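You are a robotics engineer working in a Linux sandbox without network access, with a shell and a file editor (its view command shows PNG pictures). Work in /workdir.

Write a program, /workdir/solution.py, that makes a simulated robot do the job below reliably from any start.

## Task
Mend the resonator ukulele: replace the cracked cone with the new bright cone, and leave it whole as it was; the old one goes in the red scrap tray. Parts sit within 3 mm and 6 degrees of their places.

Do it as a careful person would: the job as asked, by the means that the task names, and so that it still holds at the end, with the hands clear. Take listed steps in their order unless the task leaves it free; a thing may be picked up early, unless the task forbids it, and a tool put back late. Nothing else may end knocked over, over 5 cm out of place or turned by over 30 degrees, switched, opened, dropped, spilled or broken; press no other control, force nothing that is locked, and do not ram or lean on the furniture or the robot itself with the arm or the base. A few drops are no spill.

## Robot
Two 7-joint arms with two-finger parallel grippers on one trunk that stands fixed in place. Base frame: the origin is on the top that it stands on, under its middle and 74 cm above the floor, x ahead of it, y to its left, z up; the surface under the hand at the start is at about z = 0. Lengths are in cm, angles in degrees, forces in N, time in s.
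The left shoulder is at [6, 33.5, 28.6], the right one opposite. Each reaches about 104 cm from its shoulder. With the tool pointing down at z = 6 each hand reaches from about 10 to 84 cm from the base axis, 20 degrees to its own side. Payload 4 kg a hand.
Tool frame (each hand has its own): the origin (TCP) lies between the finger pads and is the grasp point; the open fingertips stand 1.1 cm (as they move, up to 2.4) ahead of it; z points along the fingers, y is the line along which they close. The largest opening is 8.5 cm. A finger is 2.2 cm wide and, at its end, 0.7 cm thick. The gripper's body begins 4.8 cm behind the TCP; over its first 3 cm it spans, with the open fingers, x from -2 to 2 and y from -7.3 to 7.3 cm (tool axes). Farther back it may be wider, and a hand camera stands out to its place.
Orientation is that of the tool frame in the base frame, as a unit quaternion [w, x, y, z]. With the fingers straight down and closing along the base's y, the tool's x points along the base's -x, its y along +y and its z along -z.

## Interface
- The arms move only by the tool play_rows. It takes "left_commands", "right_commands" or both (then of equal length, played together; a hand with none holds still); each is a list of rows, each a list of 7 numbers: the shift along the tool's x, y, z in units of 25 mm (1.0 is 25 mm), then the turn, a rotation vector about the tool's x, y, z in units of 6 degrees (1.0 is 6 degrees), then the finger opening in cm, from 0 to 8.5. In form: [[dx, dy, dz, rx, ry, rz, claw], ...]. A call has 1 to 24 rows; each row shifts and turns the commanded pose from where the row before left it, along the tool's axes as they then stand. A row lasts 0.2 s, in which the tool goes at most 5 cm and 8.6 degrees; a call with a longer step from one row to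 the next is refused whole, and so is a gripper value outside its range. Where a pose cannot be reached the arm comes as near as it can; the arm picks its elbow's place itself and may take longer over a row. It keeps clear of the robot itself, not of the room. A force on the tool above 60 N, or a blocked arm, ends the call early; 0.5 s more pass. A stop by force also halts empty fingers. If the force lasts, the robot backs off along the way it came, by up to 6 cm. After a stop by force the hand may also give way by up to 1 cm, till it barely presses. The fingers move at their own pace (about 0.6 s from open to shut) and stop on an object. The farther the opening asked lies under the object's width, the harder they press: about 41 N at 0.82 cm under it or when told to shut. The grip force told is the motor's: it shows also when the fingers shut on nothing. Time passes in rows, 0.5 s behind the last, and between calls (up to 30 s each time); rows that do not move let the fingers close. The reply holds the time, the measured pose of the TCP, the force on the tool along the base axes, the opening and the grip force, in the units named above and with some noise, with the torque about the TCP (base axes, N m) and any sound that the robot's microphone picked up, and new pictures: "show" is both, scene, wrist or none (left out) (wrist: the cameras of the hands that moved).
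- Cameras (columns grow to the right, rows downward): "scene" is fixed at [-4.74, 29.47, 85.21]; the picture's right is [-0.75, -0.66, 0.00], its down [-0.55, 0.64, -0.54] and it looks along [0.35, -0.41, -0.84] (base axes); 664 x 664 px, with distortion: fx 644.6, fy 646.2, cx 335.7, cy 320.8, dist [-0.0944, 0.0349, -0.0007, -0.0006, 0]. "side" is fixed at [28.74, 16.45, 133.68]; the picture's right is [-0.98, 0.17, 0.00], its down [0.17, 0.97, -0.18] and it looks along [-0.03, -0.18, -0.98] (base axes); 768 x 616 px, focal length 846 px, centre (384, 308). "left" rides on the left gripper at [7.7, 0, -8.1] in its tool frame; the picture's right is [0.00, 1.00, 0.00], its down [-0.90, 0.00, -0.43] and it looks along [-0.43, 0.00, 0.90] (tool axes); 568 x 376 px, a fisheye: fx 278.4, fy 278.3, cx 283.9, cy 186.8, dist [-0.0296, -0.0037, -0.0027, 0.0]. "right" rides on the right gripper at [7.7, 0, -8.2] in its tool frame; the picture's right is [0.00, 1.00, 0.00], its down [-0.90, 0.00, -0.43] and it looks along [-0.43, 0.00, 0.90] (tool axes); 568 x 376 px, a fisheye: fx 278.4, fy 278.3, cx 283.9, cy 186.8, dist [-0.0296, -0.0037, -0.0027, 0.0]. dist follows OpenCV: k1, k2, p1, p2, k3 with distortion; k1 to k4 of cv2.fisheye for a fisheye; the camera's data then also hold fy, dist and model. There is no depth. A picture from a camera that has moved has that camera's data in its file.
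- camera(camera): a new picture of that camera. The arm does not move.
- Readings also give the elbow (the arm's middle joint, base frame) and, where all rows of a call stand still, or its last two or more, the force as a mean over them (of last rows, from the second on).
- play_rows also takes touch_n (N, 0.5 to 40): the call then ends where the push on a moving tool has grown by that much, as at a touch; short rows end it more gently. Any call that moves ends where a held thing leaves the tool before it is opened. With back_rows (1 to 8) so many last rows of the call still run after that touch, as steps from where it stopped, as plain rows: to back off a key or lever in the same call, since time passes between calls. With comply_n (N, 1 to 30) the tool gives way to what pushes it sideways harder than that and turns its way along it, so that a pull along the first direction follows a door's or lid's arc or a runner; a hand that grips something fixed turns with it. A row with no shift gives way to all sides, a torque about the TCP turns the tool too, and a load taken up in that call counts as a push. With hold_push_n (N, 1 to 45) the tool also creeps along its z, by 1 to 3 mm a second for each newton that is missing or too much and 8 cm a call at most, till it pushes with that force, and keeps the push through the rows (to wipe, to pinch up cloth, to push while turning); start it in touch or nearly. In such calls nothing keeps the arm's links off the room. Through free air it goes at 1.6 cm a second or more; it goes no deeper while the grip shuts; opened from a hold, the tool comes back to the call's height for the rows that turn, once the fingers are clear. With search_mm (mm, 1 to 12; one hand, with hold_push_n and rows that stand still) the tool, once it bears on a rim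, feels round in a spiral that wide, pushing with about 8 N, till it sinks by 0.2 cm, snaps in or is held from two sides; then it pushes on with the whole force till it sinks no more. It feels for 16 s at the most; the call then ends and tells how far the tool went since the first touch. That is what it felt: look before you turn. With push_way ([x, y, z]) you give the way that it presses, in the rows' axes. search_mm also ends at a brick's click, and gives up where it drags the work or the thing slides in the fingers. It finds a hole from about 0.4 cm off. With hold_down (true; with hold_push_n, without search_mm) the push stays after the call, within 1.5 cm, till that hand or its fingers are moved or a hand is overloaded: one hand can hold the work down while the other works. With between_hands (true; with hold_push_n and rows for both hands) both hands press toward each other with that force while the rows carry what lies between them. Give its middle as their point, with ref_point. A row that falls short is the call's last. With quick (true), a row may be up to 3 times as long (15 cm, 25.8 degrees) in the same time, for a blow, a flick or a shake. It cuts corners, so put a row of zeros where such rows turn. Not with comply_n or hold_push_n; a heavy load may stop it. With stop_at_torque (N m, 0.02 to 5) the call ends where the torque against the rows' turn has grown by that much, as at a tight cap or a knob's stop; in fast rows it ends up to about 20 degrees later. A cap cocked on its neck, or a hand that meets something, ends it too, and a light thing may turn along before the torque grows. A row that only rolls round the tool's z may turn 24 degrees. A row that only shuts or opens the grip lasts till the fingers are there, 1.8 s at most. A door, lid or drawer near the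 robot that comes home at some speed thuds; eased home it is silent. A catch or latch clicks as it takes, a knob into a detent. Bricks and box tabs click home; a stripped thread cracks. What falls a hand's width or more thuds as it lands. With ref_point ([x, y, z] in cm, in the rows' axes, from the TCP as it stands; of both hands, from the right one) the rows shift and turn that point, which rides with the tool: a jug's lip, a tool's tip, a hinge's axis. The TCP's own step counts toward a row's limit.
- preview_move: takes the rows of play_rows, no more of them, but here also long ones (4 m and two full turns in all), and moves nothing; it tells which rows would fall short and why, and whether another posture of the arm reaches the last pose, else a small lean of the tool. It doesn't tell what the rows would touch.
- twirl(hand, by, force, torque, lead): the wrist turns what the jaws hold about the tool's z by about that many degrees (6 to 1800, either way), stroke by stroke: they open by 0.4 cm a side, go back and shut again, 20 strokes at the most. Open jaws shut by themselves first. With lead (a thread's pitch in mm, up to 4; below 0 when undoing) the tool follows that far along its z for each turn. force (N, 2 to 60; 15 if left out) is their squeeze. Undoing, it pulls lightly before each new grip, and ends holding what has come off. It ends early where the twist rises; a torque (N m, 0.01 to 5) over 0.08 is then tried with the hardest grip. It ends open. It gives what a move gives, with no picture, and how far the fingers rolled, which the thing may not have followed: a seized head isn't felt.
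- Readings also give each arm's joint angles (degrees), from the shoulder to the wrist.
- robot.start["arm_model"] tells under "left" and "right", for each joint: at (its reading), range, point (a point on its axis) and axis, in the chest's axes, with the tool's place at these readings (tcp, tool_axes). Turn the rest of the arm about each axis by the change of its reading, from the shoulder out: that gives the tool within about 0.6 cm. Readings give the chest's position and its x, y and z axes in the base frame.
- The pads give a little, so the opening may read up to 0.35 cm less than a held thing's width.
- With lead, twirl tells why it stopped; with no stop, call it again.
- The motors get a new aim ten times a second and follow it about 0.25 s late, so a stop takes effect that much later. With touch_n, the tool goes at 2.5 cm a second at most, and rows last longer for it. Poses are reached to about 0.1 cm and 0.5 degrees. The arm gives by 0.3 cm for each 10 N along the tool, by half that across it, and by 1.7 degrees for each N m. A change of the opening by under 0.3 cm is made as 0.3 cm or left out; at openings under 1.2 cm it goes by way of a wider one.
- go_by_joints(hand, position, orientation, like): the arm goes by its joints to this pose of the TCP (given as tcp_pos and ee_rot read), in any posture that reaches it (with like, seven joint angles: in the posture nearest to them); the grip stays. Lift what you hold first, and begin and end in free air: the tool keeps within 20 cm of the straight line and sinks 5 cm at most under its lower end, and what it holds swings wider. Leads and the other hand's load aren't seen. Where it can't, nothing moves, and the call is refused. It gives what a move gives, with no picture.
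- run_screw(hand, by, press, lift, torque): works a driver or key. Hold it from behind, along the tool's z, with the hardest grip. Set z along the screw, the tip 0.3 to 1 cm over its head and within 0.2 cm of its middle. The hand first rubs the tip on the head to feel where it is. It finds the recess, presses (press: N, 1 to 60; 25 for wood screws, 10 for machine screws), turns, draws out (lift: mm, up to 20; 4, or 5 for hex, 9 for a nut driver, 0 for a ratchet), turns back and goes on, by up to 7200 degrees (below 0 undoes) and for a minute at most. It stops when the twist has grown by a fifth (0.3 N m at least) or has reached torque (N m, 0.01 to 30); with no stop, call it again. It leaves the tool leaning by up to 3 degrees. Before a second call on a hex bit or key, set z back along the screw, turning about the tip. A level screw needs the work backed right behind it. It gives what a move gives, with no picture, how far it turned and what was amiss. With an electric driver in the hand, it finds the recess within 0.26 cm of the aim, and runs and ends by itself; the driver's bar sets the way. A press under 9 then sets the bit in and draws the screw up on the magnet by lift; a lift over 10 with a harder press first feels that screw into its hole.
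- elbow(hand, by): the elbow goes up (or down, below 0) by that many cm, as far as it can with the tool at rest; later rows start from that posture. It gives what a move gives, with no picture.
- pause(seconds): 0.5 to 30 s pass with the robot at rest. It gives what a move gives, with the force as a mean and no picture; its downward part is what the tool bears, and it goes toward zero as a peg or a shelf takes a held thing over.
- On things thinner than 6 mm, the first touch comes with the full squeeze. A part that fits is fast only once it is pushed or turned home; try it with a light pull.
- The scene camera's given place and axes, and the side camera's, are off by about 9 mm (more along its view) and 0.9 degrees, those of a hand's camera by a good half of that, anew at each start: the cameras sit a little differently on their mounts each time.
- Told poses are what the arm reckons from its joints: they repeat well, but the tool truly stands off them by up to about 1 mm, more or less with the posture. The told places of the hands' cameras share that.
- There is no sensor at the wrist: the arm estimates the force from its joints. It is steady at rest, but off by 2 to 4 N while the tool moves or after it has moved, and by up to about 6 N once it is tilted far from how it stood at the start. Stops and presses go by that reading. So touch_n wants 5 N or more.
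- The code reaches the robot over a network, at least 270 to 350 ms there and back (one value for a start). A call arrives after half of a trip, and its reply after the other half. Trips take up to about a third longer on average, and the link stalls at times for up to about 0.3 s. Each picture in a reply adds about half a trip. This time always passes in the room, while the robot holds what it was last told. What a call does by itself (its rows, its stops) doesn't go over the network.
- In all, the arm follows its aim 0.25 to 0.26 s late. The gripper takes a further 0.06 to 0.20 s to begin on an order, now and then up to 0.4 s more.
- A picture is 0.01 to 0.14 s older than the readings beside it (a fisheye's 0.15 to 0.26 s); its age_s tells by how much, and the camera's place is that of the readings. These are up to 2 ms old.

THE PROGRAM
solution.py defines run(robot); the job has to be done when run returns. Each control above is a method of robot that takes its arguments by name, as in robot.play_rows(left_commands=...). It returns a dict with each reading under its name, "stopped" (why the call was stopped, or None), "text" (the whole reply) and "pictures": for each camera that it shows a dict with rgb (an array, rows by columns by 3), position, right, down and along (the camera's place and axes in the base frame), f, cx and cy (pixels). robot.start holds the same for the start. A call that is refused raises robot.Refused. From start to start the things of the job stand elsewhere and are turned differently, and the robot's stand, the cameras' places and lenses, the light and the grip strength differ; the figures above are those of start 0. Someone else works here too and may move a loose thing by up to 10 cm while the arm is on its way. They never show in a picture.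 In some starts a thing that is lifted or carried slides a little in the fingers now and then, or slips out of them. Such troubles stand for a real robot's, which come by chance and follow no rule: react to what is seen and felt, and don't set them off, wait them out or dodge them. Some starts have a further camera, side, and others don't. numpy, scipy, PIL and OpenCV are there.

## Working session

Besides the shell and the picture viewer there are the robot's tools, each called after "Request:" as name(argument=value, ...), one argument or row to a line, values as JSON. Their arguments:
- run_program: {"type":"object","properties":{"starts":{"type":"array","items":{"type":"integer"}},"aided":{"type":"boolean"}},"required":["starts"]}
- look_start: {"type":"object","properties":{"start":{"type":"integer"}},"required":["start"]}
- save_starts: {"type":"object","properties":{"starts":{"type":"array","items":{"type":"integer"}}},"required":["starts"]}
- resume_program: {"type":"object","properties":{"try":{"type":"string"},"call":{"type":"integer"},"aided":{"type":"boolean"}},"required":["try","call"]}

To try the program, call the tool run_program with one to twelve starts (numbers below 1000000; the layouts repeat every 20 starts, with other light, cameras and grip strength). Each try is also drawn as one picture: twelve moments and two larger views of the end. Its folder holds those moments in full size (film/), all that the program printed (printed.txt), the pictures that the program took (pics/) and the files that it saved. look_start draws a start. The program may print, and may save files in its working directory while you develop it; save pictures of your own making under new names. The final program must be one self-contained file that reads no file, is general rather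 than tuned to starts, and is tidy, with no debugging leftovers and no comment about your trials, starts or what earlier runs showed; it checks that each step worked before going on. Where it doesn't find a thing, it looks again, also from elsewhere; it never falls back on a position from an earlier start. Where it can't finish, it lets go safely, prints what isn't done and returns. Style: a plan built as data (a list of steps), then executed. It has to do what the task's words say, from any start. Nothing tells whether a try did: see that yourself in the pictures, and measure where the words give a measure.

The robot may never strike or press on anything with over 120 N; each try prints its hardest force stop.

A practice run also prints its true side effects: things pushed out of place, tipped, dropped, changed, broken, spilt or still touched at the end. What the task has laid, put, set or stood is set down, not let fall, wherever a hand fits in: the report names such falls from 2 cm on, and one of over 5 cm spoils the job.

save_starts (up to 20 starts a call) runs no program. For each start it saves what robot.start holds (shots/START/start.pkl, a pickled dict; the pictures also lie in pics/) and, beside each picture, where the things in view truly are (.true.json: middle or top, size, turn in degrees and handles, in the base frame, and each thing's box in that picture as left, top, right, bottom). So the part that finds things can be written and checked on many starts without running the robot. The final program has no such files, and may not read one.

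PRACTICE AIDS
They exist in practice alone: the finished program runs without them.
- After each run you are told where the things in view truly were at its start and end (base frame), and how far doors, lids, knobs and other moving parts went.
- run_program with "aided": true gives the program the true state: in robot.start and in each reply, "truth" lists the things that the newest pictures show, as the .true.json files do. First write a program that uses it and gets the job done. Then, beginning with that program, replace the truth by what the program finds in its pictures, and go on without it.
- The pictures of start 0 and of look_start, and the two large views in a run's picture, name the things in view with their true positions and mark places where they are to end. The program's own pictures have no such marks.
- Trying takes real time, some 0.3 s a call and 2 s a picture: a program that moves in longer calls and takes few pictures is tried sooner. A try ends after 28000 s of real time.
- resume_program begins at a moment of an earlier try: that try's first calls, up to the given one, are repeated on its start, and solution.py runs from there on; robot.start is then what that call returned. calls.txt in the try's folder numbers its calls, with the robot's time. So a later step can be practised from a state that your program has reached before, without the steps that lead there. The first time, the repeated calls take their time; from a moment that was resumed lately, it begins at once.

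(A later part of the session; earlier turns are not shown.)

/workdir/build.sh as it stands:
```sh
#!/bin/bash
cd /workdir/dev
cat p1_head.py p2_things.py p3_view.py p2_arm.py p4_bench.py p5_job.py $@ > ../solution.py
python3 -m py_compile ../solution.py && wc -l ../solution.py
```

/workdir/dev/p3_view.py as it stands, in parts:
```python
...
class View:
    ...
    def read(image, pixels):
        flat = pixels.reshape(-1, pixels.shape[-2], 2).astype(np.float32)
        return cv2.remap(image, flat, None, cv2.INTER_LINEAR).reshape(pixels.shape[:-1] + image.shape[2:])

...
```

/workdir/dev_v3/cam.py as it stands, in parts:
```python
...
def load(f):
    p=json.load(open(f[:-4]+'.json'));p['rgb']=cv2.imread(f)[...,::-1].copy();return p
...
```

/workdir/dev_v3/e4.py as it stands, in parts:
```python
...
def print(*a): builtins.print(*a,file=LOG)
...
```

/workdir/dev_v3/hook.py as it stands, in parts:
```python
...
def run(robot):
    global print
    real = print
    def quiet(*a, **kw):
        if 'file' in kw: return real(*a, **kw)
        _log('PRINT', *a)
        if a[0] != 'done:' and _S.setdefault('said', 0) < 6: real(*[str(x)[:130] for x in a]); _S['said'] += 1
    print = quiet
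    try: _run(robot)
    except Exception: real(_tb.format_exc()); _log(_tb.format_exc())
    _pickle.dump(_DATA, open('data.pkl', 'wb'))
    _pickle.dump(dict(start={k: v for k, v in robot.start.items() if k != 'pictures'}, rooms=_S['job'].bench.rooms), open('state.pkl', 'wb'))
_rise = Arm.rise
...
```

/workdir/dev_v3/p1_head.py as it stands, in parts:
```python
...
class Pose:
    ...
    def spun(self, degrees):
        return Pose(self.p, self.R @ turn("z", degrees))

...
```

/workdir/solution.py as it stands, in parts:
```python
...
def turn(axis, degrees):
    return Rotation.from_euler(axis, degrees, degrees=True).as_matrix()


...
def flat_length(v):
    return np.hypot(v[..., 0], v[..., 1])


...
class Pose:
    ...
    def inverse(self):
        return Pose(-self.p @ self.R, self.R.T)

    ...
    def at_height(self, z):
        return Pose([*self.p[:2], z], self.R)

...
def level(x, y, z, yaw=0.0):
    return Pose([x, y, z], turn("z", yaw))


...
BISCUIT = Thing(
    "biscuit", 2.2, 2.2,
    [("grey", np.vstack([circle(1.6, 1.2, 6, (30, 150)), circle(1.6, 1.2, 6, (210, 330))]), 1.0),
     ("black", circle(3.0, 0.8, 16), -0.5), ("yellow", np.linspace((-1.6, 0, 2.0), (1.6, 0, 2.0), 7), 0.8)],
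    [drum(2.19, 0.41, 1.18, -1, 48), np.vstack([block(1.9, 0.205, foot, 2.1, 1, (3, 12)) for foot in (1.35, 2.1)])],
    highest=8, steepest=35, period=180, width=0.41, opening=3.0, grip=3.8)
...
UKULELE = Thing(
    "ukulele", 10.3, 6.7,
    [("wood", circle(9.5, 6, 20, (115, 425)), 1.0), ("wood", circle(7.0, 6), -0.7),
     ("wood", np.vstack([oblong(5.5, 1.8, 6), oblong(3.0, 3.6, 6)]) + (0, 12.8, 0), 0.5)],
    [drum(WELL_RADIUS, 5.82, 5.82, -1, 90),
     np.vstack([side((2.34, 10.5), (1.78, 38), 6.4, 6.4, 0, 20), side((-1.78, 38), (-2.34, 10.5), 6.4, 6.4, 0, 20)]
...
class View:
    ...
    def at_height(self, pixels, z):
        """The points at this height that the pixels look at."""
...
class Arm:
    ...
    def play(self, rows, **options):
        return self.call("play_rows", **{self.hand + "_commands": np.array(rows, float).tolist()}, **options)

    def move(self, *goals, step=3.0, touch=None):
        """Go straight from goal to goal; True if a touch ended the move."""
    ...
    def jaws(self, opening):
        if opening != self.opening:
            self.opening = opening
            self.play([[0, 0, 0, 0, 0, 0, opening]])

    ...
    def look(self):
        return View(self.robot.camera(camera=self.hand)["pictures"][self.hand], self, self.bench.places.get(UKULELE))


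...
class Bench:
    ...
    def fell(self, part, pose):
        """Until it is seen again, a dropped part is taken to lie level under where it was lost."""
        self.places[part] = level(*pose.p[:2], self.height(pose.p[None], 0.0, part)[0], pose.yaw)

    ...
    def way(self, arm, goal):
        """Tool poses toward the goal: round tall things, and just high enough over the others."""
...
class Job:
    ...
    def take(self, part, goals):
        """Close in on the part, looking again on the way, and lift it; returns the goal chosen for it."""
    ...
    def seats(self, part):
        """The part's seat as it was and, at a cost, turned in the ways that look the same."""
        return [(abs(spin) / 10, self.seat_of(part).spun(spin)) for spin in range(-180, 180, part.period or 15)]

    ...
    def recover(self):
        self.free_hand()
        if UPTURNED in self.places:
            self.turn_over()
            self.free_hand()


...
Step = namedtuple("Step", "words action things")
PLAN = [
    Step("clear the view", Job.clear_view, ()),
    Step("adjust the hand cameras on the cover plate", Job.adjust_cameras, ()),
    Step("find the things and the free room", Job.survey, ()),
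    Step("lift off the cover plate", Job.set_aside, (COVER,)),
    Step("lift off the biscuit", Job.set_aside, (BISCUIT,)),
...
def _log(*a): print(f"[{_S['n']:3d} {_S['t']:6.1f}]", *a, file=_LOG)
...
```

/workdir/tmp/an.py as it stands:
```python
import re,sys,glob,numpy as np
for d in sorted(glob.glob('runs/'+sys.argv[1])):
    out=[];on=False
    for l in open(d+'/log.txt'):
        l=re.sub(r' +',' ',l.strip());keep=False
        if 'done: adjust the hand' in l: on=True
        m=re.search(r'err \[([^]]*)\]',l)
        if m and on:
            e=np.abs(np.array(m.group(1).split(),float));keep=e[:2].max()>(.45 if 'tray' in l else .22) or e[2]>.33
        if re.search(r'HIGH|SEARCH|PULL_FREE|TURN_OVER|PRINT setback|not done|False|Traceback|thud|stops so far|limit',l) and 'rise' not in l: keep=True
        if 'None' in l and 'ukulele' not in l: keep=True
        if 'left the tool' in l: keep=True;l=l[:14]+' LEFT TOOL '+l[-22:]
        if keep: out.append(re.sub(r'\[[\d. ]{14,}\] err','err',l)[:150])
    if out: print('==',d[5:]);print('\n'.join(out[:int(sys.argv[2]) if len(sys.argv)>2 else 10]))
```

Request:
run_program(
  starts=[200,202,203,205,206,209,210,211,212,213,215,217],
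  aided=true,
)

```text
start 200: the program ran to its end; ended at 388 s after 221 calls; force stops 0; side effects: none; picture: runs/028_start200/film.png
truly, at the start (base frame, cm): bright cone middle [27.3, 16.5, 1.6], turned -90.0 degrees; bridge biscuit middle [39.8, -4.5, 7.2], turned -90.0 degrees; cover plate middle [39.8, -4.5, 7.4], turned -90.0 degrees; cracked cone middle [39.8, -4.5, 5.0], turned -90.0 degrees; red scrap tray top [31.3, -28.0, 0.4], turned 90.0 degrees; red scrap tray middle [31.3, -28.0, 1.0], turned -90.0 degrees; resonator ukulele middle [39.8, 14.5, 3.5], turned -90.0 degrees; ukulele leaflet middle [62.6, 2.9, 13.3], turned -91.0 degrees
truly, at the end (base frame, cm): bright cone middle [39.7, -4.5, 5.0], turned -90.0 degrees; bridge biscuit middle [39.7, -4.6, 7.2], turned -91.0 degrees; cover plate middle [39.8, -4.5, 7.4], turned -90.0 degrees; cracked cone middle [31.3, -28.3, 2.0], turned -105.0 degrees; red scrap tray top [31.3, -28.0, 0.4], turned 90.0 degrees

start 202: the program ran to its end; ended at 436 s after 227 calls; force stops 0; side effects: none; picture: runs/028_start202/film.png
truly, at the start (base frame, cm): bright cone middle [22.3, 11.5, 1.6], turned -90.0 degrees; bridge biscuit middle [34.8, -9.5, 7.2], turned -90.0 degrees; cover plate middle [34.8, -9.5, 7.4], turned -90.0 degrees; cracked cone middle [34.8, -9.5, 5.0], turned -90.0 degrees; red scrap tray top [26.3, -33.0, 0.4], turned 90.0 degrees; resonator ukulele middle [34.8, 9.5, 3.5], turned -90.0 degrees; ukulele leaflet middle [57.0, -2.8, 13.3], turned -89.0 degrees; red scrap tray middle [26.3, -33.0, 1.0], turned -90.0 degrees
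truly, at the end (base frame, cm): bright cone middle [34.8, -9.5, 5.0], turned -90.0 degrees; bridge biscuit middle [34.8, -9.5, 7.2], turned -90.0 degrees; cover plate middle [34.8, -9.5, 7.4], turned -90.0 degrees; cracked cone middle [26.4, -33.0, 2.0], turned -89.0 degrees; red scrap tray top [26.3, -33.0, 0.4], turned 90.0 degrees

start 203: the program ran to its end; ended at 738 s after 331 calls; force stops 0; side effects: uke biscuit on the floor; picture: runs/028_start203/film.png
truly, at the start (base frame, cm): bright cone middle [27.3, 16.5, 1.6], turned -90.0 degrees; bridge biscuit middle [39.8, -4.5, 7.2], turned -90.0 degrees; cover plate middle [39.8, -4.5, 7.4], turned -90.0 degrees; cracked cone middle [39.8, -4.5, 5.0], turned -90.0 degrees; red scrap tray top [31.3, -28.0, 0.4], turned 90.0 degrees; resonator ukulele middle [39.8, 14.5, 3.5], turned -90.0 degrees; red scrap tray middle [31.3, -28.0, 1.0], turned -90.0 degrees; ukulele leaflet middle [62.4, -1.4, 13.3], turned -91.0 degrees
truly, at the end (base frame, cm): bright cone middle [27.3, 16.5, 1.6], turned -90.0 degrees; bridge biscuit middle [-123.5, 32.3, -71.8], turned -3.0 degrees; cover plate middle [58.1, 34.0, 2.0], turned -60.0 degrees; cracked cone middle [39.8, -4.5, 5.0], turned -90.0 degrees; red scrap tray top [31.3, -28.0, 0.4], turned 90.0 degrees
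setback (lift off the biscuit): the biscuit slipped out of the fingers
setback (lift off the biscuit): the biscuit is nowhere to be seen
setback (lift off the biscuit): the biscuit is nowhere to be seen
setback (lift off the biscuit): the biscuit is nowhere to be seen
setback (lift off the biscuit): the biscuit is nowhere to be seen
setback (lift off the biscuit): the biscuit is nowhere to be seen

start 205: the program ran to its end; ended at 434 s after 237 calls; force stops 0; side effects: none; picture: runs/028_start205/film.png
truly, at the start (base frame, cm): bright cone middle [27.3, 16.5, 1.6], turned -90.0 degrees; bridge biscuit middle [39.8, -4.5, 7.2], turned -90.0 degrees; cover plate middle [39.8, -4.5, 7.4], turned -90.0 degrees; cracked cone middle [39.8, -4.5, 5.0], turned -90.0 degrees; red scrap tray top [31.3, -28.0, 0.4], turned 90.0 degrees; resonator ukulele middle [39.8, 14.5, 3.5], turned -90.0 degrees; ukulele leaflet middle [62.4, 3.5, 13.3], turned -90.0 degrees; red scrap tray middle [31.3, -28.0, 1.0], turned -90.0 degrees
truly, at the end (base frame, cm): bright cone middle [39.7, -4.5, 5.0], turned -90.0 degrees; bridge biscuit middle [39.7, -4.5, 7.2], turned -90.0 degrees; cover plate middle [39.8, -4.5, 7.4], turned -90.0 degrees; cracked cone middle [31.3, -28.0, 2.0], turned -90.0 degrees; red scrap tray top [31.3, -28.0, 0.4], turned 90.0 degrees

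start 206: the program ran to its end; ended at 424 s after 237 calls; force stops 0; side effects: none; picture: runs/028_start206/film.png
truly, at the start (base frame, cm): bright cone middle [17.3, 16.5, 1.6], turned -90.0 degrees; bridge biscuit middle [29.8, -4.5, 7.2], turned -90.0 degrees; cover plate middle [29.8, -4.5, 7.4], turned -90.0 degrees; cracked cone middle [29.8, -4.5, 5.0], turned -90.0 degrees; red scrap tray top [21.3, -28.0, 0.4], turned 90.0 degrees; ukulele leaflet middle [53.2, 2.1, 13.3], turned -91.0 degrees; resonator ukulele middle [29.8, 14.5, 3.5], turned -90.0 degrees; red scrap tray middle [21.3, -28.0, 1.0], turned -90.0 degrees
truly, at the end (base frame, cm): bright cone middle [29.9, -4.6, 5.0], turned -92.0 degrees; bridge biscuit middle [29.9, -4.5, 7.2], turned -90.0 degrees; cover plate middle [29.8, -4.5, 7.4], turned -90.0 degrees; cracked cone middle [21.3, -27.9, 2.0], turned -89.0 degrees; red scrap tray top [21.3, -28.0, 0.4], turned 90.0 degrees

start 209: the program ran to its end; ended at 457 s after 246 calls; force stops 0; side effects: none; picture: runs/028_start209/film.png
truly, at the start (base frame, cm): bright cone middle [22.3, 11.5, 1.6], turned -90.0 degrees; bridge biscuit middle [34.8, -9.5, 7.2], turned -90.0 degrees; cover plate middle [34.8, -9.5, 7.4], turned -90.0 degrees; cracked cone middle [34.8, -9.5, 5.0], turned -90.0 degrees; red scrap tray top [26.3, -33.0, 0.4], turned 90.0 degrees; resonator ukulele middle [34.8, 9.5, 3.5], turned -90.0 degrees; red scrap tray middle [26.3, -33.0, 1.0], turned -90.0 degrees; ukulele leaflet middle [57.2, -2.3, 13.3], turned -92.0 degrees
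truly, at the end (base frame, cm): bright cone middle [34.8, -9.6, 5.0], turned -90.0 degrees; bridge biscuit middle [34.8, -9.6, 7.2], turned -90.0 degrees; cover plate middle [34.8, -9.5, 7.4], turned -90.0 degrees; cracked cone middle [26.3, -33.2, 2.0], turned -88.0 degrees; red scrap tray top [26.3, -33.0, 0.4], turned 90.0 degrees
setback (lift off the biscuit): the biscuit slipped out of the fingers

start 210: the program ran to its end; ended at 490 s after 253 calls; force stops 0; side effects: none; picture: runs/028_start210/film.png
truly, at the start (base frame, cm): bright cone middle [17.3, 11.5, 1.6], turned -90.0 degrees; bridge biscuit middle [29.8, -9.5, 7.2], turned -90.0 degrees; cover plate middle [29.8, -9.5, 7.4], turned -90.0 degrees; cracked cone middle [29.8, -9.5, 5.0], turned -90.0 degrees; red scrap tray top [21.3, -33.0, 0.4], turned 90.0 degrees; ukulele leaflet middle [53.3, -1.6, 13.3], turned -91.0 degrees; red scrap tray middle [21.3, -33.0, 1.0], turned -90.0 degrees; resonator ukulele middle [29.8, 9.5, 3.5], turned -90.0 degrees
truly, at the end (base frame, cm): bright cone middle [29.8, -9.6, 5.0], turned -90.0 degrees; bridge biscuit middle [29.8, -9.6, 7.2], turned -90.0 degrees; cover plate middle [29.8, -9.5, 7.4], turned -90.0 degrees; cracked cone middle [21.3, -33.3, 2.0], turned -120.0 degrees; red scrap tray top [21.3, -33.0, 0.4], turned 90.0 degrees
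setback (put the cover plate back): the cover plate slipped out of the fingers

start 211: the program ran to its end; ended at 447 s after 233 calls; force stops 0; side effects: none; picture: runs/028_start211/film.png
truly, at the start (base frame, cm): bright cone middle [17.3, 16.5, 1.6], turned -90.0 degrees; bridge biscuit middle [29.8, -4.5, 7.2], turned -90.0 degrees; cover plate middle [29.8, -4.5, 7.4], turned -90.0 degrees; cracked cone middle [29.8, -4.5, 5.0], turned -90.0 degrees; red scrap tray top [21.3, -28.0, 0.4], turned 90.0 degrees; ukulele leaflet middle [52.8, -7.4, 13.3], turned -91.0 degrees; resonator ukulele middle [29.8, 14.5, 3.5], turned -90.0 degrees; red scrap tray middle [21.3, -28.0, 1.0], turned -90.0 degrees
truly, at the end (base frame, cm): bright cone middle [29.8, -4.6, 5.0], turned -91.0 degrees; bridge biscuit middle [29.8, -4.6, 7.2], turned -90.0 degrees; cover plate middle [29.7, -4.4, 7.4], turned -90.0 degrees; cracked cone middle [21.3, -28.3, 2.0], turned -90.0 degrees; red scrap tray top [21.3, -28.0, 0.4], turned 90.0 degrees

start 212: the program ran to its end; ended at 440 s after 227 calls; force stops 0; side effects: none; picture: runs/028_start212/film.png
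truly, at the start (base frame, cm): bright cone middle [27.3, 16.5, 1.6], turned -90.0 degrees; bridge biscuit middle [39.8, -4.5, 7.2], turned -90.0 degrees; cover plate middle [39.8, -4.5, 7.4], turned -90.0 degrees; cracked cone middle [39.8, -4.5, 5.0], turned -90.0 degrees; red scrap tray top [31.3, -28.0, 0.4], turned 90.0 degrees; resonator ukulele middle [39.8, 14.5, 3.5], turned -90.0 degrees; ukulele leaflet middle [62.4, 2.2, 13.3], turned -89.0 degrees; red scrap tray middle [31.3, -28.0, 1.0], turned -90.0 degrees
truly, at the end (base frame, cm): bright cone middle [39.7, -4.5, 5.0], turned -90.0 degrees; bridge biscuit middle [39.7, -4.5, 7.2], turned -90.0 degrees; cover plate middle [39.7, -4.5, 7.4], turned -90.0 degrees; cracked cone middle [31.3, -28.0, 2.0], turned -90.0 degrees; red scrap tray top [31.3, -28.0, 0.4], turned 90.0 degrees

start 213: the program ran to its end; ended at 408 s after 223 calls; force stops 0; side effects: none; picture: runs/028_start213/film.png
truly, at the start (base frame, cm): bright cone middle [27.3, 11.5, 1.6], turned -90.0 degrees; bridge biscuit middle [39.8, -9.5, 7.2], turned -90.0 degrees; cover plate middle [39.8, -9.5, 7.4], turned -90.0 degrees; cracked cone middle [39.8, -9.5, 5.0], turned -90.0 degrees; red scrap tray top [31.3, -33.0, 0.4], turned 90.0 degrees; ukulele leaflet middle [62.0, -2.8, 13.3], turned -92.0 degrees; resonator ukulele middle [39.8, 9.5, 3.5], turned -90.0 degrees; red scrap tray middle [31.3, -33.0, 1.0], turned -90.0 degrees
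truly, at the end (base frame, cm): bright cone middle [39.8, -9.5, 5.0], turned -84.0 degrees; bridge biscuit middle [39.8, -9.5, 7.2], turned -91.0 degrees; cover plate middle [39.7, -9.5, 7.4], turned -90.0 degrees; cracked cone middle [31.2, -33.1, 2.0], turned -89.0 degrees; red scrap tray top [31.3, -33.0, 0.4], turned 90.0 degrees

start 215: the program ran to its end; ended at 411 s after 224 calls; force stops 0; side effects: none; picture: runs/028_start215/film.png
truly, at the start (base frame, cm): bright cone middle [27.3, 16.5, 1.6], turned -90.0 degrees; bridge biscuit middle [39.8, -4.5, 7.2], turned -90.0 degrees; cover plate middle [39.8, -4.5, 7.4], turned -90.0 degrees; cracked cone middle [39.8, -4.5, 5.0], turned -90.0 degrees; red scrap tray top [31.3, -28.0, 0.4], turned 90.0 degrees; resonator ukulele middle [39.8, 14.5, 3.5], turned -90.0 degrees; ukulele leaflet middle [63.0, -1.4, 13.3], turned -91.0 degrees; red scrap tray middle [31.3, -28.0, 1.0], turned -90.0 degrees
truly, at the end (base frame, cm): bright cone middle [39.7, -4.5, 5.0], turned -91.0 degrees; bridge biscuit middle [39.7, -4.5, 7.2], turned -90.0 degrees; cover plate middle [39.8, -4.5, 7.4], turned -90.0 degrees; cracked cone middle [31.2, -28.0, 2.0], turned -90.0 degrees; red scrap tray top [31.3, -28.0, 0.4], turned 90.0 degrees

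start 217: the program ran to its end; ended at 412 s after 224 calls; force stops 0; side effects: none; picture: runs/028_start217/film.png
truly, at the start (base frame, cm): bright cone middle [27.3, 16.5, 1.6], turned -90.0 degrees; bridge biscuit middle [39.8, -4.5, 7.2], turned -90.0 degrees; cover plate middle [39.8, -4.5, 7.4], turned -90.0 degrees; cracked cone middle [39.8, -4.5, 5.0], turned -90.0 degrees; red scrap tray top [31.3, -28.0, 0.4], turned 90.0 degrees; resonator ukulele middle [39.8, 14.5, 3.5], turned -90.0 degrees; ukulele leaflet middle [62.1, 0.9, 13.3], turned -88.0 degrees; red scrap tray middle [31.3, -28.0, 1.0], turned -90.0 degrees
truly, at the end (base frame, cm): bright cone middle [39.8, -4.4, 5.0], turned -90.0 degrees; bridge biscuit middle [39.8, -4.4, 7.2], turned -90.0 degrees; cover plate middle [39.8, -4.5, 7.4], turned -90.0 degrees; cracked cone middle [31.3, -28.3, 2.0], turned -89.0 degrees; red scrap tray top [31.3, -28.0, 0.4], turned 90.0 degrees
```

```bash
cd /workdir && awk '/SET_ASIDE biscuit/{f=1} f' runs/028_start203/log.txt | sed -E 's/ +/ /g; s/\[[0-9. ]{14,}\] err/err/' | cut -c1-190 | head -22; python3 - <<'E'
import pickle,numpy as np
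D=pickle.load(open('/workdir/runs/028_start203/data.pkl','rb'))
for k,x in enumerate(D):
    if 74<x['n']<100: print(k,x['n'],x['hand'],x['truth']['bridge biscuit'],np.round(x['tool'][0],1))
E
sed -n 78,88p runs/028_start203/calls.txt | cut -c1-200; ls runs/028_start203/film
```

```text
[ 70 151.0] SET_ASIDE biscuit
[ 70 151.0] TAKE biscuit
[ 70 151.0] choose left cost 3.9 yaw -0 lean 0 -> [22. 0. 0.] tilt 0.0 yaw -0.1 0.2s
[ 77 165.2] find biscuit [20, 21] [39.81 -4.43 6.13] tilt 0.0 yaw -0.3 err [0.01 0.07 0.03] true tilt 0 yaw 0 0.2s
[ 79 169.2] find biscuit [22] [39.83 -4.4 6.04] tilt 0.0 yaw -0.3 err [ 0.03 0.1 -0.06] true tilt 0 yaw 0 0.1s
[ 79 169.2] find biscuit [20, 21, 22] [39.83 -4.41 6.05] tilt 0.0 yaw -0.0 err [ 0.03 0.09 -0.05] true tilt 0 yaw 0 0.1s
[ 83 175.9] grip 22 [-0.03 0.05 3.87] tilt 0.2 w 0.39 err [0.05 0.1 0.02] true tilt 0 yaw 0
[ 83 175.9] PUT
[ 84 178.8] text play_rows ['stopped in row 11 (left hand): the held thing left the tool; the commanded pose is now the measured one'] [27.55 -2.43 12.61]
[ 84 178.8] !! put the biscuit slipped out of the fingers
[ 84 178.8] !! set_aside the biscuit slipped out of the fingers
[ 84 178.8] PRINT setback (lift off the biscuit): the biscuit slipped out of the fingers
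[ 84 178.8] FREE_HAND
[ 85 180.4] text play_rows ['heard: thud, thud'] [27.55 -2.41 16. ]
[ 85 180.4] PRINT done: recover from the setback
[ 85 180.4] SET_ASIDE biscuit
[ 85 180.4] TAKE biscuit
[ 85 180.4] choose left cost 4.7 yaw -3 lean 0 -> [22. 0. 0.] tilt 0.0 yaw -2.7 0.2s
[ 91 189.4] find biscuit [23, 24] None 1.4s
[ 91 189.4] find upturned biscuit* [23, 24] None 0.9s
[ 91 189.4] SEARCH biscuit
[ 97 201.7] find biscuit [25, 26] None 1.6s
20 75 left {'name': 'bridge biscuit', 'centre': [39.8, -4.5, 7.2], 'size': [4.4, 4.4, 2.2], 'yaw': -90.0, 'tilt': 0, 'foot_top_z': [6.1, 8.3]} [39.8 -9.5 18. ]
21 77 left {'name': 'bridge biscuit', 'centre': [39.8, -4.5, 7.2], 'size': [4.4, 4.4, 2.2], 'yaw': -90.0, 'tilt': 0, 'foot_top_z': [6.1, 8.3]} [39.9 -4.4 17.9]
22 79 left {'name': 'bridge biscuit', 'centre': [39.8, -4.5, 7.2], 'size': [4.4, 4.4, 2.2], 'yaw': -90.0, 'tilt': 0, 'foot_top_z': [6.1, 8.3]} [39.8 -4.5 12.4]
23 89 left {'name': 'bridge biscuit', 'centre': [-123.5, 32.3, -71.8], 'size': [4.4, 4.4, 2.2], 'yaw': -3.0, 'tilt': 90, 'foot_top_z': [-74.9, -68.7]} [27.8  2.6 11.8]
24 91 left {'name': 'bridge biscuit', 'centre': [-123.5, 32.3, -71.8], 'size': [4.4, 4.4, 2.2], 'yaw': -3.0, 'tilt': 90, 'foot_top_z': [-74.9, -68.7]} [27.6 -2.5 11.7]
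25 95 left {'name': 'bridge biscuit', 'centre': [-123.5, 32.3, -71.8], 'size': [4.4, 4.4, 2.2], 'yaw': -3.0, 'tilt': 90, 'foot_top_z': [-74.9, -68.7]} [26.3 -7.2 20. ]
26 97 left {'name': 'bridge biscuit', 'centre': [-123.5, 32.3, -71.8], 'size': [4.4, 4.4, 2.2], 'yaw': -3.0, 'tilt': 90, 'foot_top_z': [-74.9, -68.7]} [27.6 -2.4 20. ]
78 169.2 s play_rows
79 169.7 s camera
80 171.2 s play_rows
81 172.9 s play_rows
82 174.4 s play_rows
83 175.9 s play_rows
84 178.8 s play_rows
85 180.4 s play_rows
86 182.8 s play_rows
87 184.3 s play_rows
88 186.6 s play_rows
00_0s.png
01_23s.png
02_64s.png
03_95s.png
04_125s.png
05_160s.png
06_227s.png
07_285s.png
08_361s.png
09_457s.png
10_636s.png
11_738s.png
```

View /workdir/runs/028_start203/film.png

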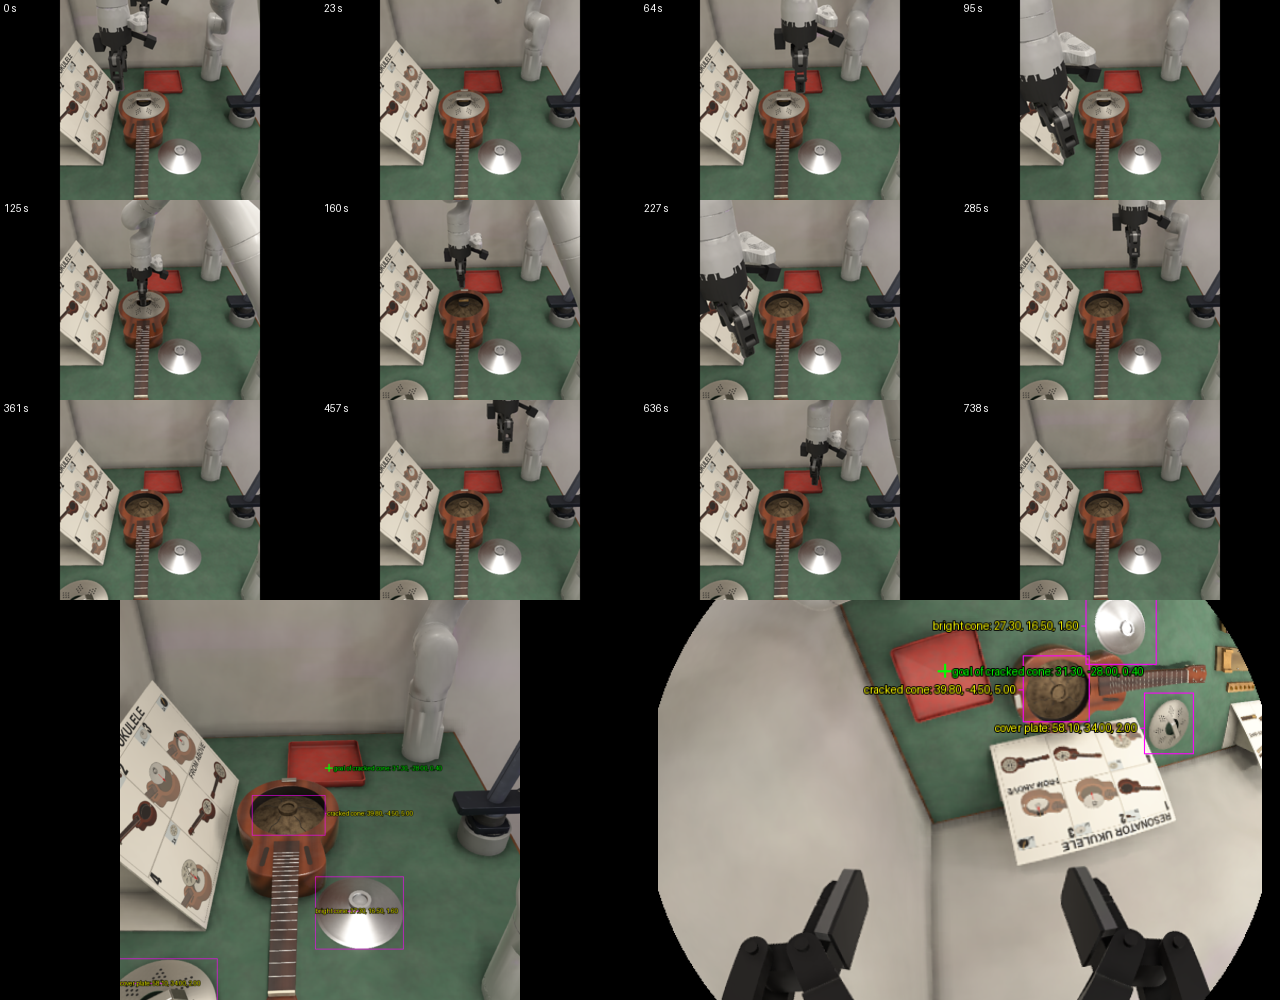

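```bash
cd /workdir && cat dev/mkresume.py tmp/droptest.sh; ls dev; grep -n "SET_ASIDE biscuit\|SEAT biscuit" runs/028_start20[02]/log.txt runs/028_start211/log.txt; python3 tmp/an.py '028_start2[01][09]' 6
```

```text
"""mkresume.py RUN CALL 'python lines run on job' FIRST_STEP -> builds solution.py that resumes there"""
import sys,pickle,os,subprocess,numpy as np,base64,zlib
run,call,setup,first=sys.argv[1],int(sys.argv[2]),sys.argv[3],sys.argv[4]
d='/workdir/runs/'+run;D=pickle.load(open(d+'/data.pkl','rb'))
if os.path.exists(d+'/state.pkl'): S=pickle.load(open(d+'/state.pkl','rb'))
else:
    s=pickle.load(open(f'/workdir/shots/{run.split("start")[1]}/start.pkl','rb'));S=dict(start={k:v for k,v in s.items() if k!='pictures'},rooms=None)
if 'arm_model' not in S['start']: raise SystemExit('no model')
last=min(D,key=lambda x:abs(x['n']-call))
S['places']=last['places'];S['cams']={x['hand']:(x['mount'],x['white']) for x in D if x['hand']!=last['hand']}
S['cams'][last['hand']]=(last['mount'],last['white']);S['hand']=last['hand']
if 'right' in S['cams'] and not S['cams']['right'][0].any():
    for line in open(d+'/log.txt'): pass
blob=base64.b64encode(zlib.compress(pickle.dumps(S))).decode()
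open('/workdir/dev/_resume.py','w').write(f'''
import base64 as _b64, zlib as _z, types as _ty
_ST = _pickle.loads(_z.decompress(_b64.b64decode("{blob}")))
def _init3(job, robot):
    _init2(job, _ty.SimpleNamespace(start=_ST['start']))
    r = robot.pause(seconds=0.5)
    for a in job.arms:
        a.robot, a.reply = robot, r; a.aim = a.tool; a.opening = round(min(a.width, 8.5), 1); a.mount, a.white = _ST['cams'][a.hand]
        if a.hand == _ST['hand']: job.arm = a
    for t in (COVER, BISCUIT, UPTURNED, CRACKED, BRIGHT, TRAY, UKULELE):
        if t.name in _ST['places']: job.places[t] = Pose(*_ST['places'][t.name])
    if _ST['rooms'] is not None: job.bench.rooms = _ST['rooms']
    robot.start.update({{k: v for k, v in _ST['start'].items() if k == 'arm_model'}})
    arm = job.arm; P = job.places
'''+''.join('    '+l+'\n' for l in setup.split('\n'))+f'''Job.__init__ = _init3
PLAN[:] = PLAN[{first}]
''')
subprocess.run(['/workdir/build.sh','hook.py','_resume.py'])
#!/bin/bash
# droptest.sh X Y Z LEAN
python3 dev/mkresume.py 017_start48 78 "arm.opening=0.0; arm.holding=BISCUIT; arm.held_width=arm.width; arm.hold=hand_down([0,0,3.83]).inverse(); job.bench.latched=False
t=hand_down([$1,$2,$3],$5); t=Pose(t.p,t.R@turn('y',$4)); arm.move(*job.bench.way(arm,t),t)
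try: arm.jaws(3.0); arm.holding=None; job.bench.fell(BISCUIT, arm.tool*arm.hold)
except Trouble as e: _log('slip',e)
robot.pause(seconds=2)
PLAN.insert(0,RECOVER)" 4:5
sed -i 's/^PLAN\[:\] = PLAN\[4:5\]/PLAN[:] = PLAN[4:5]/' solution.py
_resume.py
base.py
cam.py
e1.py
e2.py
e3.py
e4.py
e5.py
e6.py
hook.py
kin.py
mc.py
mkresume.py
mont.py
off.py
off2.py
off3.py
offset.py
p1_head.py
p2_arm.py
p2_things.py
p3_view.py
p4_bench.py
p5_job.py
x1.py
runs/028_start200/log.txt:35:[ 64  121.4] SET_ASIDE biscuit
runs/028_start200/log.txt:83:[148  264.0] SEAT biscuit
runs/028_start202/log.txt:35:[ 68  145.7] SET_ASIDE biscuit
runs/028_start202/log.txt:83:[152  298.0] SEAT biscuit
runs/028_start211/log.txt:35:[ 68  144.4] SET_ASIDE biscuit
runs/028_start211/log.txt:83:[157  310.8] SEAT biscuit
== 028_start209
[ 82 168.7] te LEFT TOOL '] [31.12 -7.74 12.48]
[ 82 168.7] PRINT setback (lift off the biscuit): the biscuit slipped out of the fingers
== 028_start210
[ 94 195.2] find biscuit [23] [ 15.88 -17.9 0.35] tilt 0.0 yaw -59.8 err [-0.12 0.1 0.35] true tilt 0 yaw -60 0.1s
[204 392.5] te LEFT TOOL '] [43.35 34.63 12.38]
[204 392.5] PRINT setback (put the cover plate back): the cover plate slipped out of the fingers
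```

```bash
cd /workdir && cat > dev/drops.py <<'E'

# ---- drop experiments (development only)
def _truth():
    t = _T['bridge biscuit']; return np.array(t['centre']), t['tilt']
def _drops(job):
    W = job.places[UKULELE]; job.bench.latched = False
    for r, h, step, ang in _SPECS:
        for attempt in range(3):
            try:
                job.recover()
                job.take(BISCUIT, lambda: job.seats(BISCUIT)); break
            except Trouble as e: _log('REC setback', e)
        else:
            _log('RESULT   unrecovered'); return
        arm = job.arm; d = turn('z', ang) @ (1, 0, 0)
        def at(rr): return level(*(W.p + rr * d)[:2], h, W.yaw) * arm.hold.inverse()
        r0 = max(0.0, r - 4 * step)
        arm.move(*job.bench.way(arm, at(r0)), at(r0))
        n = int(round((r - r0) / step)); s = (r - r0) / max(n, 1)
        v = arm.aim.R.T @ d * s / 2.5
        arm.holding = None
        arm.play([[*v, 0, 0, 0, 0.0]] * max(n - 1, 0) + [[*v, 0, 0, 0, 1.3]] * 3); arm.opening = 1.3; arm.aim = arm.tool
        job.bench.fell(BISCUIT, level(*(W.p + r * d)[:2], h, W.yaw))
        arm.move(arm.aim.at_height(20.0)); arm.jaws(8.5); arm.look()
        c, tilt = _truth(); off = turn('z', -ang) @ (c - W.p)
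        _log('RESULT', r, h, step, ang, '->', off.round(1), 'r', round(float(flat_length(off)), 1), 'tilt', tilt)
        if c[2] < -5: return
    try: job.recover(); job.take(BISCUIT, lambda: job.seats(BISCUIT)); _log('RESULT   last recovered')
    except Trouble as e: _log('RESULT   last:', e)
PLAN[:] = [Step('drops', _drops, ())]
MOST_SETBACKS = 1
E
cat > tmp/drops.sh <<'E'
#!/bin/bash
# drops.sh RUN CALL 'specs'
cd /workdir; python3 dev/mkresume.py $1 $2 "job.bench.latched=False" 0:1 >/dev/null
echo "_SPECS = $3" >> solution.py; cat dev/drops.py >> solution.py; python3 -m py_compile solution.py && echo built
E
chmod +x tmp/drops.sh; tmp/drops.sh 028_start200 64 '[(r,6.6,1.0,180) for r in (10.0,10.5,11.0,11.5,12.0,10.2,10.7,11.2,11.7,12.2)]'
```

```text
built
```

Request:
resume_program(
  try="028_start200",
  call=64,
  aided=true,
)

```text
start 200: the program ran to its end; ended at 613 s after 256 calls; force stops 0; side effects: none; picture: runs/029_start200/film.png
truly, at the start (base frame, cm): bright cone middle [27.3, 16.5, 1.6], turned -90.0 degrees; bridge biscuit middle [39.8, -4.5, 7.2], turned -90.0 degrees; cover plate middle [39.8, -4.5, 7.4], turned -90.0 degrees; cracked cone middle [39.8, -4.5, 5.0], turned -90.0 degrees; red scrap tray top [31.3, -28.0, 0.4], turned 90.0 degrees; red scrap tray middle [31.3, -28.0, 1.0], turned -90.0 degrees; resonator ukulele middle [39.8, 14.5, 3.5], turned -90.0 degrees; ukulele leaflet middle [62.6, 2.9, 13.3], turned -91.0 degrees
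truly, at the end (base frame, cm): bright cone middle [27.3, 16.5, 1.6], turned -90.0 degrees; bridge biscuit middle [27.9, -14.1, 1.1], turned -40.0 degrees; cover plate middle [18.0, -2.0, 2.0], turned -120.0 degrees; cracked cone middle [39.8, -4.5, 5.0], turned -90.0 degrees; red scrap tray top [31.3, -28.0, 0.4], turned 90.0 degrees; red scrap tray middle [31.3, -28.0, 1.0], turned -90.0 degrees; resonator ukulele middle [39.8, 14.5, 3.5], turned -90.0 degrees; ukulele leaflet middle [62.6, 2.9, 13.3], turned -91.0 degrees
```

```bash
cd /workdir && grep -hE 'RESULT|REC|Traceback' $(ls -d runs/* | tail -1)/log.txt | cut -c13-150
```

```text
 RESULT 10.0 6.6 1.0 180 -> [9.2 0.3 7.1] r 9.2 tilt 0
 RESULT 10.5 6.6 1.0 180 -> [9.2 0.2 7.1] r 9.2 tilt 0
 RESULT 11.0 6.6 1.0 180 -> [9.8 0.1 7.1] r 9.8 tilt 0
 RESULT 11.5 6.6 1.0 180 -> [13.9  1.6  1.7] r 14.0 tilt 134
 REC setback the biscuit has turned over
 REC setback the biscuit could not be gripped
 REC setback the biscuit could not be gripped
 RESULT   unrecovered
```

```bash
cd /workdir && awk '/RESULT 11.5/{f=1} f' runs/029_start200/log.txt | sed -E 's/ +/ /g; s/\[[0-9. ]{14,}\] err/err/' | cut -c1-165 | head -60; cat dev/mont.py | head -30
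```

```text
[ 79 247.4] RESULT 11.5 6.6 1.0 180 -> [13.9 1.6 1.7] r 14.0 tilt 134
[ 79 247.4] FREE_HAND
[ 79 247.4] TAKE biscuit
[ 79 247.4] choose left cost 6.2 yaw 0 lean 0 -> [31.36 9.47 6.1 ] tilt 0.0 yaw 0.0 0.0s
[ 85 256.8] find biscuit [20, 21] None 1.4s
[ 85 256.8] find upturned biscuit* [20, 21] None 0.8s
[ 85 256.8] SEARCH biscuit
[ 91 268.6] find biscuit [22, 23] None 1.4s
[ 91 268.6] find upturned biscuit* [22, 23] [25.4 -5.41 0.71] tilt 45.0 yaw 0.0 err [-0.04 -0. -0.21] true tilt 134 yaw 4 0.9s
[ 91 268.6] !! search the biscuit has turned over
[ 91 268.6] !! take the biscuit has turned over
[ 91 268.6] REC setback the biscuit has turned over
[ 91 268.6] FREE_HAND
[ 91 268.6] TURN_OVER
[ 91 268.6] TAKE upturned biscuit
[ 91 268.6] choose left cost 19.2 yaw -38 lean 30 -> [25.4 -5.41 0.71] tilt 45.0 yaw 0.0 0.0s
[ 97 280.8] find upturned biscuit* [24, 25] [25.42 -5.38 0.86] tilt 45.6 yaw 0.0 err [-0.03 0.01 -0.07] true tilt 134 yaw 4 0.1s
[ 99 284.3] find upturned biscuit* [26] [25.48 -5.44 0.74] tilt 44.3 yaw 0.0 err [ 0.02 -0.03 -0.17] true tilt 134 yaw 4 0.1s
[ 99 284.3] find upturned biscuit* [24, 25, 26] [25.43 -5.39 0.87] tilt 45.7 yaw 0.0 err [-0.03 0.01 -0.06] true tilt 134 yaw 4 0.1s
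[103 291.0] grip 26 [ 0.49 -0.04 3.35] tilt 29.9 w 4.39 err [-0.06 -0.01 -0. ] true tilt 134 yaw 5
[123 352.5] FREE_HAND
[123 352.5] PUT
[125 359.6] grip 26 [0.06 0.04 2.07] tilt 0.2 w 4.37 err [0.05 0.08 0.08] true tilt 0 yaw 49
[127 363.2] grip 26 [0.06 0.04 2.07] tilt 0.2 w 4.37 err [0.04 0.1 0.08] true tilt 1 yaw 49
[129 366.2] lower [ 28. -14. 0.] 0.16 
[129 366.2] release [ 27.98 -14.05 0.16] tilt 0.1 yaw 0.2 err [0.08 0.05 0.06] true tilt 1 yaw 49
[133 372.2] TAKE biscuit
[133 372.2] choose right cost 0.3 yaw 0 lean 0 -> [31.36 9.47 6.1 ] tilt 0.0 yaw 0.0 0.0s
[139 380.6] find biscuit [27, 28] [ 28.11 -13.72 -0.81] tilt 0.0 yaw 50.5 err [ 0.21 0.38 -0.81] true tilt 0 yaw 50 0.2s
[139 380.6] choose right cost 3.5 yaw -130 lean 0 -> [31.36 9.47 6.1 ] tilt 0.0 yaw 0.0 0.0s
[145 394.4] find biscuit [29, 30] None 1.3s
[145 394.4] find upturned biscuit* [29, 30] None 0.9s
[145 394.4] SEARCH biscuit
[151 408.2] find biscuit [31, 32] [ 28.18 -13.8 -0.7 ] tilt 0.0 yaw 50.4 err [ 0.28 0.3 -0.7 ] true tilt 0 yaw 50 0.2s
[155 413.9] find biscuit [33, 34] [ 28.25 -13.78 -0.84] tilt 0.0 yaw 49.6 err [ 0.35 0.32 -0.84] true tilt 0 yaw 50 0.2s
[155 413.9] choose right cost 3.5 yaw -130 lean 0 -> [31.36 9.47 6.1 ] tilt 0.0 yaw 0.0 0.0s
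[162 429.3] find biscuit [35, 36] None 1.4s
[162 429.3] find upturned biscuit* [35, 36] None 0.9s
[162 429.3] SEARCH biscuit
[168 443.2] find biscuit [37, 38] [ 28.21 -13.79 -0.7 ] tilt 0.0 yaw 49.9 err [ 0.31 0.31 -0.7 ] true tilt 0 yaw 50 0.2s
[172 448.9] find biscuit [39, 40] [ 28.26 -13.8 -0.9 ] tilt 0.0 yaw 50.3 err [ 0.36 0.3 -0.9 ] true tilt 0 yaw 50 0.2s
[172 448.9] choose right cost 3.5 yaw -130 lean 0 -> [31.36 9.47 6.1 ] tilt 0.0 yaw 0.0 0.0s
[179 464.2] find biscuit [41, 42] None 1.4s
[179 464.2] find upturned biscuit* [41, 42] None 0.9s
[179 464.2] SEARCH biscuit
[185 478.1] find biscuit [43, 44] [ 28.18 -13.8 -0.67] tilt 0.0 yaw 50.6 err [ 0.28 0.3 -0.67] true tilt 0 yaw 50 0.2s
[189 483.8] find biscuit [45, 46] [ 28.25 -13.78 -0.86] tilt 0.0 yaw 49.4 err [ 0.35 0.32 -0.86] true tilt 0 yaw 50 0.2s
[189 483.8] choose right cost 3.5 yaw -131 lean 0 -> [31.36 9.47 6.1 ] tilt 0.0 yaw 0.0 0.0s
[196 498.8] find biscuit [47, 48] None 1.4s
[196 498.8] find upturned biscuit* [47, 48] None 0.9s
[196 498.8] SEARCH biscuit
[202 512.6] find biscuit [49, 50] [ 28.2 -13.79 -0.69] tilt 0.0 yaw 50.3 err [ 0.3 0.31 -0.69] true tilt 0 yaw 50 0.2s
[206 518.4] find biscuit [51, 52] [ 28.26 -13.78 -0.92] tilt 0.0 yaw 49.8 err [ 0.36 0.32 -0.92] true tilt 0 yaw 50 0.2s
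[206 518.4] !! take the biscuit could not be gripped
[206 518.4] REC setback the biscuit could not be gripped
[206 518.4] FREE_HAND
[207 520.2] TAKE biscuit
[207 520.2] choose right cost 3.5 yaw -130 lean 0 -> [31.36 9.47 6.1 ] tilt 0.0 yaw 0.0 0.0s
[214 535.3] find biscuit [53, 54] [ 28.02 -14.63 -0.97] tilt 0.0 yaw 49.9 err [ 0.12 -0.53 -0.97] true tilt 0 yaw 50 0.2s
[216 539.0] find biscuit [55] None 0.8s
import sys,cv2,numpy as np
def mont(files,out,cols=3,s=1.0,labels=None):
    ims=[]
    for k,f in enumerate(files):
        im=cv2.imread(f) if isinstance(f,str) else f.copy()
        if s!=1: im=cv2.resize(im,None,fx=s,fy=s,interpolation=cv2.INTER_CUBIC if s>1 else cv2.INTER_AREA)
        lab=labels[k] if labels else (f.split('/')[-1][:-4] if isinstance(f,str) else str(k))
        cv2.putText(im,lab,(5,18),0,0.55,(0,255,255),1,cv2.LINE_AA)
        ims.append(im)
    H=max(i.shape[0] for i in ims);W=max(i.shape[1] for i in ims)
    ims=[cv2.copyMakeBorder(i,0,H-i.shape[0],0,W-i.shape[1],0) for i in ims]
    while len(ims)%cols: ims.append(np.zeros_like(ims[0]))
    cv2.imwrite(out,np.vstack([np.hstack(ims[j:j+cols]) for j in range(0,len(ims),cols)]))
if __name__=='__main__':
    mont(sys.argv[4:],sys.argv[1],int(sys.argv[2]),float(sys.argv[3]))
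```

```bash
cd /workdir && python3 - <<'E'
p='dev/hook.py';s=open(p).read()
s=s.replace("rooms=_S['job'].bench.rooms)","rooms=_S['job'].bench.rooms, allcams={a.hand: (a.mount, a.white) for a in _S['job'].arms})")
open(p,'w').write(s)
p='dev/mkresume.py';s=open(p).read()
s=s.replace("if 'right' in S['cams'] and not S['cams']['right'][0].any():\n    for line in open(d+'/log.txt'): pass\n","S['cams']=S.get('allcams',S['cams'])\nif not all(m.any() for m,w in S['cams'].values()): print('UNCALIBRATED CAMERA',file=sys.stderr)\n")
open(p,'w').write(s)
p='dev/drops.py';s=open(p).read()
s=s.replace("lambda: job.seats(BISCUIT)","lambda: [(0.0, W.at_height(6.1)), (0.0, W.at_height(6.1).spun(180))]")
open(p,'w').write(s)
E
python3 - <<'E'
import pickle,glob
for d in sorted(glob.glob('/workdir/runs/02[678]_*')):
    D=pickle.load(open(d+'/data.pkl','rb'))
    r=[x for x in D if x['hand']=='right' and x['mount'].any()]
    log=open(d+'/log.txt').read()
    if r and 'slipped' not in log: print(d[-12:],D[0]['truth']['cover plate']['centre'],[l[1:4] for l in log.split('\n') if 'SET_ASIDE biscuit' in l or 'SEAT biscuit' in l])
E
```

```text
027_start126 [29.8, -4.5, 7.4] [' 70', '161']
027_start131 [29.8, -4.5, 7.4] [' 71', '160']
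028_start206 [29.8, -4.5, 7.4] [' 64', '155']
028_start211 [29.8, -4.5, 7.4] [' 68', '157']
```

```bash
cd /workdir && ./build.sh hook.py
```

```text
1526 ../solution.py
```

Request:
run_program(
  starts=[200],
  aided=true,
)

```text
start 200: the program ran to its end; ended at 404 s after 225 calls; force stops 0; side effects: none; picture: runs/030_start200/film.png
truly, at the start (base frame, cm): bright cone middle [27.3, 16.5, 1.6], turned -90.0 degrees; bridge biscuit middle [39.8, -4.5, 7.2], turned -90.0 degrees; cover plate middle [39.8, -4.5, 7.4], turned -90.0 degrees; cracked cone middle [39.8, -4.5, 5.0], turned -90.0 degrees; red scrap tray top [31.3, -28.0, 0.4], turned 90.0 degrees; red scrap tray middle [31.3, -28.0, 1.0], turned -90.0 degrees; resonator ukulele middle [39.8, 14.5, 3.5], turned -90.0 degrees; ukulele leaflet middle [62.6, 2.9, 13.3], turned -91.0 degrees
truly, at the end (base frame, cm): bright cone middle [39.8, -4.4, 5.0], turned -90.0 degrees; bridge biscuit middle [39.8, -4.5, 7.2], turned -90.0 degrees; cover plate middle [39.7, -4.5, 7.4], turned -90.0 degrees; cracked cone middle [31.4, -28.3, 2.0], turned -105.0 degrees; red scrap tray top [31.3, -28.0, 0.4], turned 90.0 degrees
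```

```bash
cd /workdir && grep -h "SET_ASIDE biscuit\|SEAT biscuit" runs/030_start200/log.txt; tmp/drops.sh 030_start200 64 '[(r,6.6,1.0,205) for r in (12.0,12.5,13.0,13.5,11.7,12.2,12.7,13.2,11.4,11.9)]'
```

```text
[ 65  127.4] SET_ASIDE biscuit
[150  273.6] SEAT biscuit
built
```

```bash
cd /workdir && tmp/drops.sh 030_start200 65 '[(r,6.6,1.0,205) for r in (12.0,12.5,13.0,13.5,11.7,12.2,12.7,13.2,11.4,11.9)]'
```

```text
built
```

Request:
resume_program(
  try="030_start200",
  call=65,
  aided=true,
)

```text
start 200: the program ran to its end; ended at 222 s after 46 calls; force stops 0; side effects: none; picture: runs/031_start200/film.png
truly, at the start (base frame, cm): bright cone middle [27.3, 16.5, 1.6], turned -90.0 degrees; bridge biscuit middle [39.8, -4.5, 7.2], turned -90.0 degrees; cover plate middle [39.8, -4.5, 7.4], turned -90.0 degrees; cracked cone middle [39.8, -4.5, 5.0], turned -90.0 degrees; red scrap tray top [31.3, -28.0, 0.4], turned 90.0 degrees; red scrap tray middle [31.3, -28.0, 1.0], turned -90.0 degrees; resonator ukulele middle [39.8, 14.5, 3.5], turned -90.0 degrees; ukulele leaflet middle [62.6, 2.9, 13.3], turned -91.0 degrees
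truly, at the end (base frame, cm): bright cone middle [27.3, 16.5, 1.6], turned -90.0 degrees; bridge biscuit middle [27.0, -8.9, 2.2], turned -26.0 degrees; cover plate middle [58.1, 40.0, 2.0], turned -60.0 degrees; cracked cone middle [39.7, -4.5, 5.0], turned -90.0 degrees; red scrap tray top [31.3, -28.0, 0.4], turned 90.0 degrees; red scrap tray middle [31.3, -28.0, 1.0], turned -90.0 degrees; ukulele leaflet middle [62.6, 2.9, 13.3], turned -91.0 degrees; resonator ukulele middle [39.8, 14.5, 3.5], turned -90.0 degrees
```

```bash
cd /workdir && grep -hE 'RESULT|REC|Traceback' $(ls -d runs/* | tail -1)/log.txt | cut -c13-150
```

```text
 RESULT 12.0 6.6 1.0 205 -> [13.4 -1.5  2.2] r 13.5 tilt 90
 REC setback the biscuit has turned over
 REC setback the right hand did not get there: stopped in row 9 (right hand): the arm was blocked (forearm on something outside); the comm
 REC setback the right hand did not get there: stopped in row 15 (right hand): the arm was blocked; the commanded pose is now the measured
 RESULT   unrecovered
```

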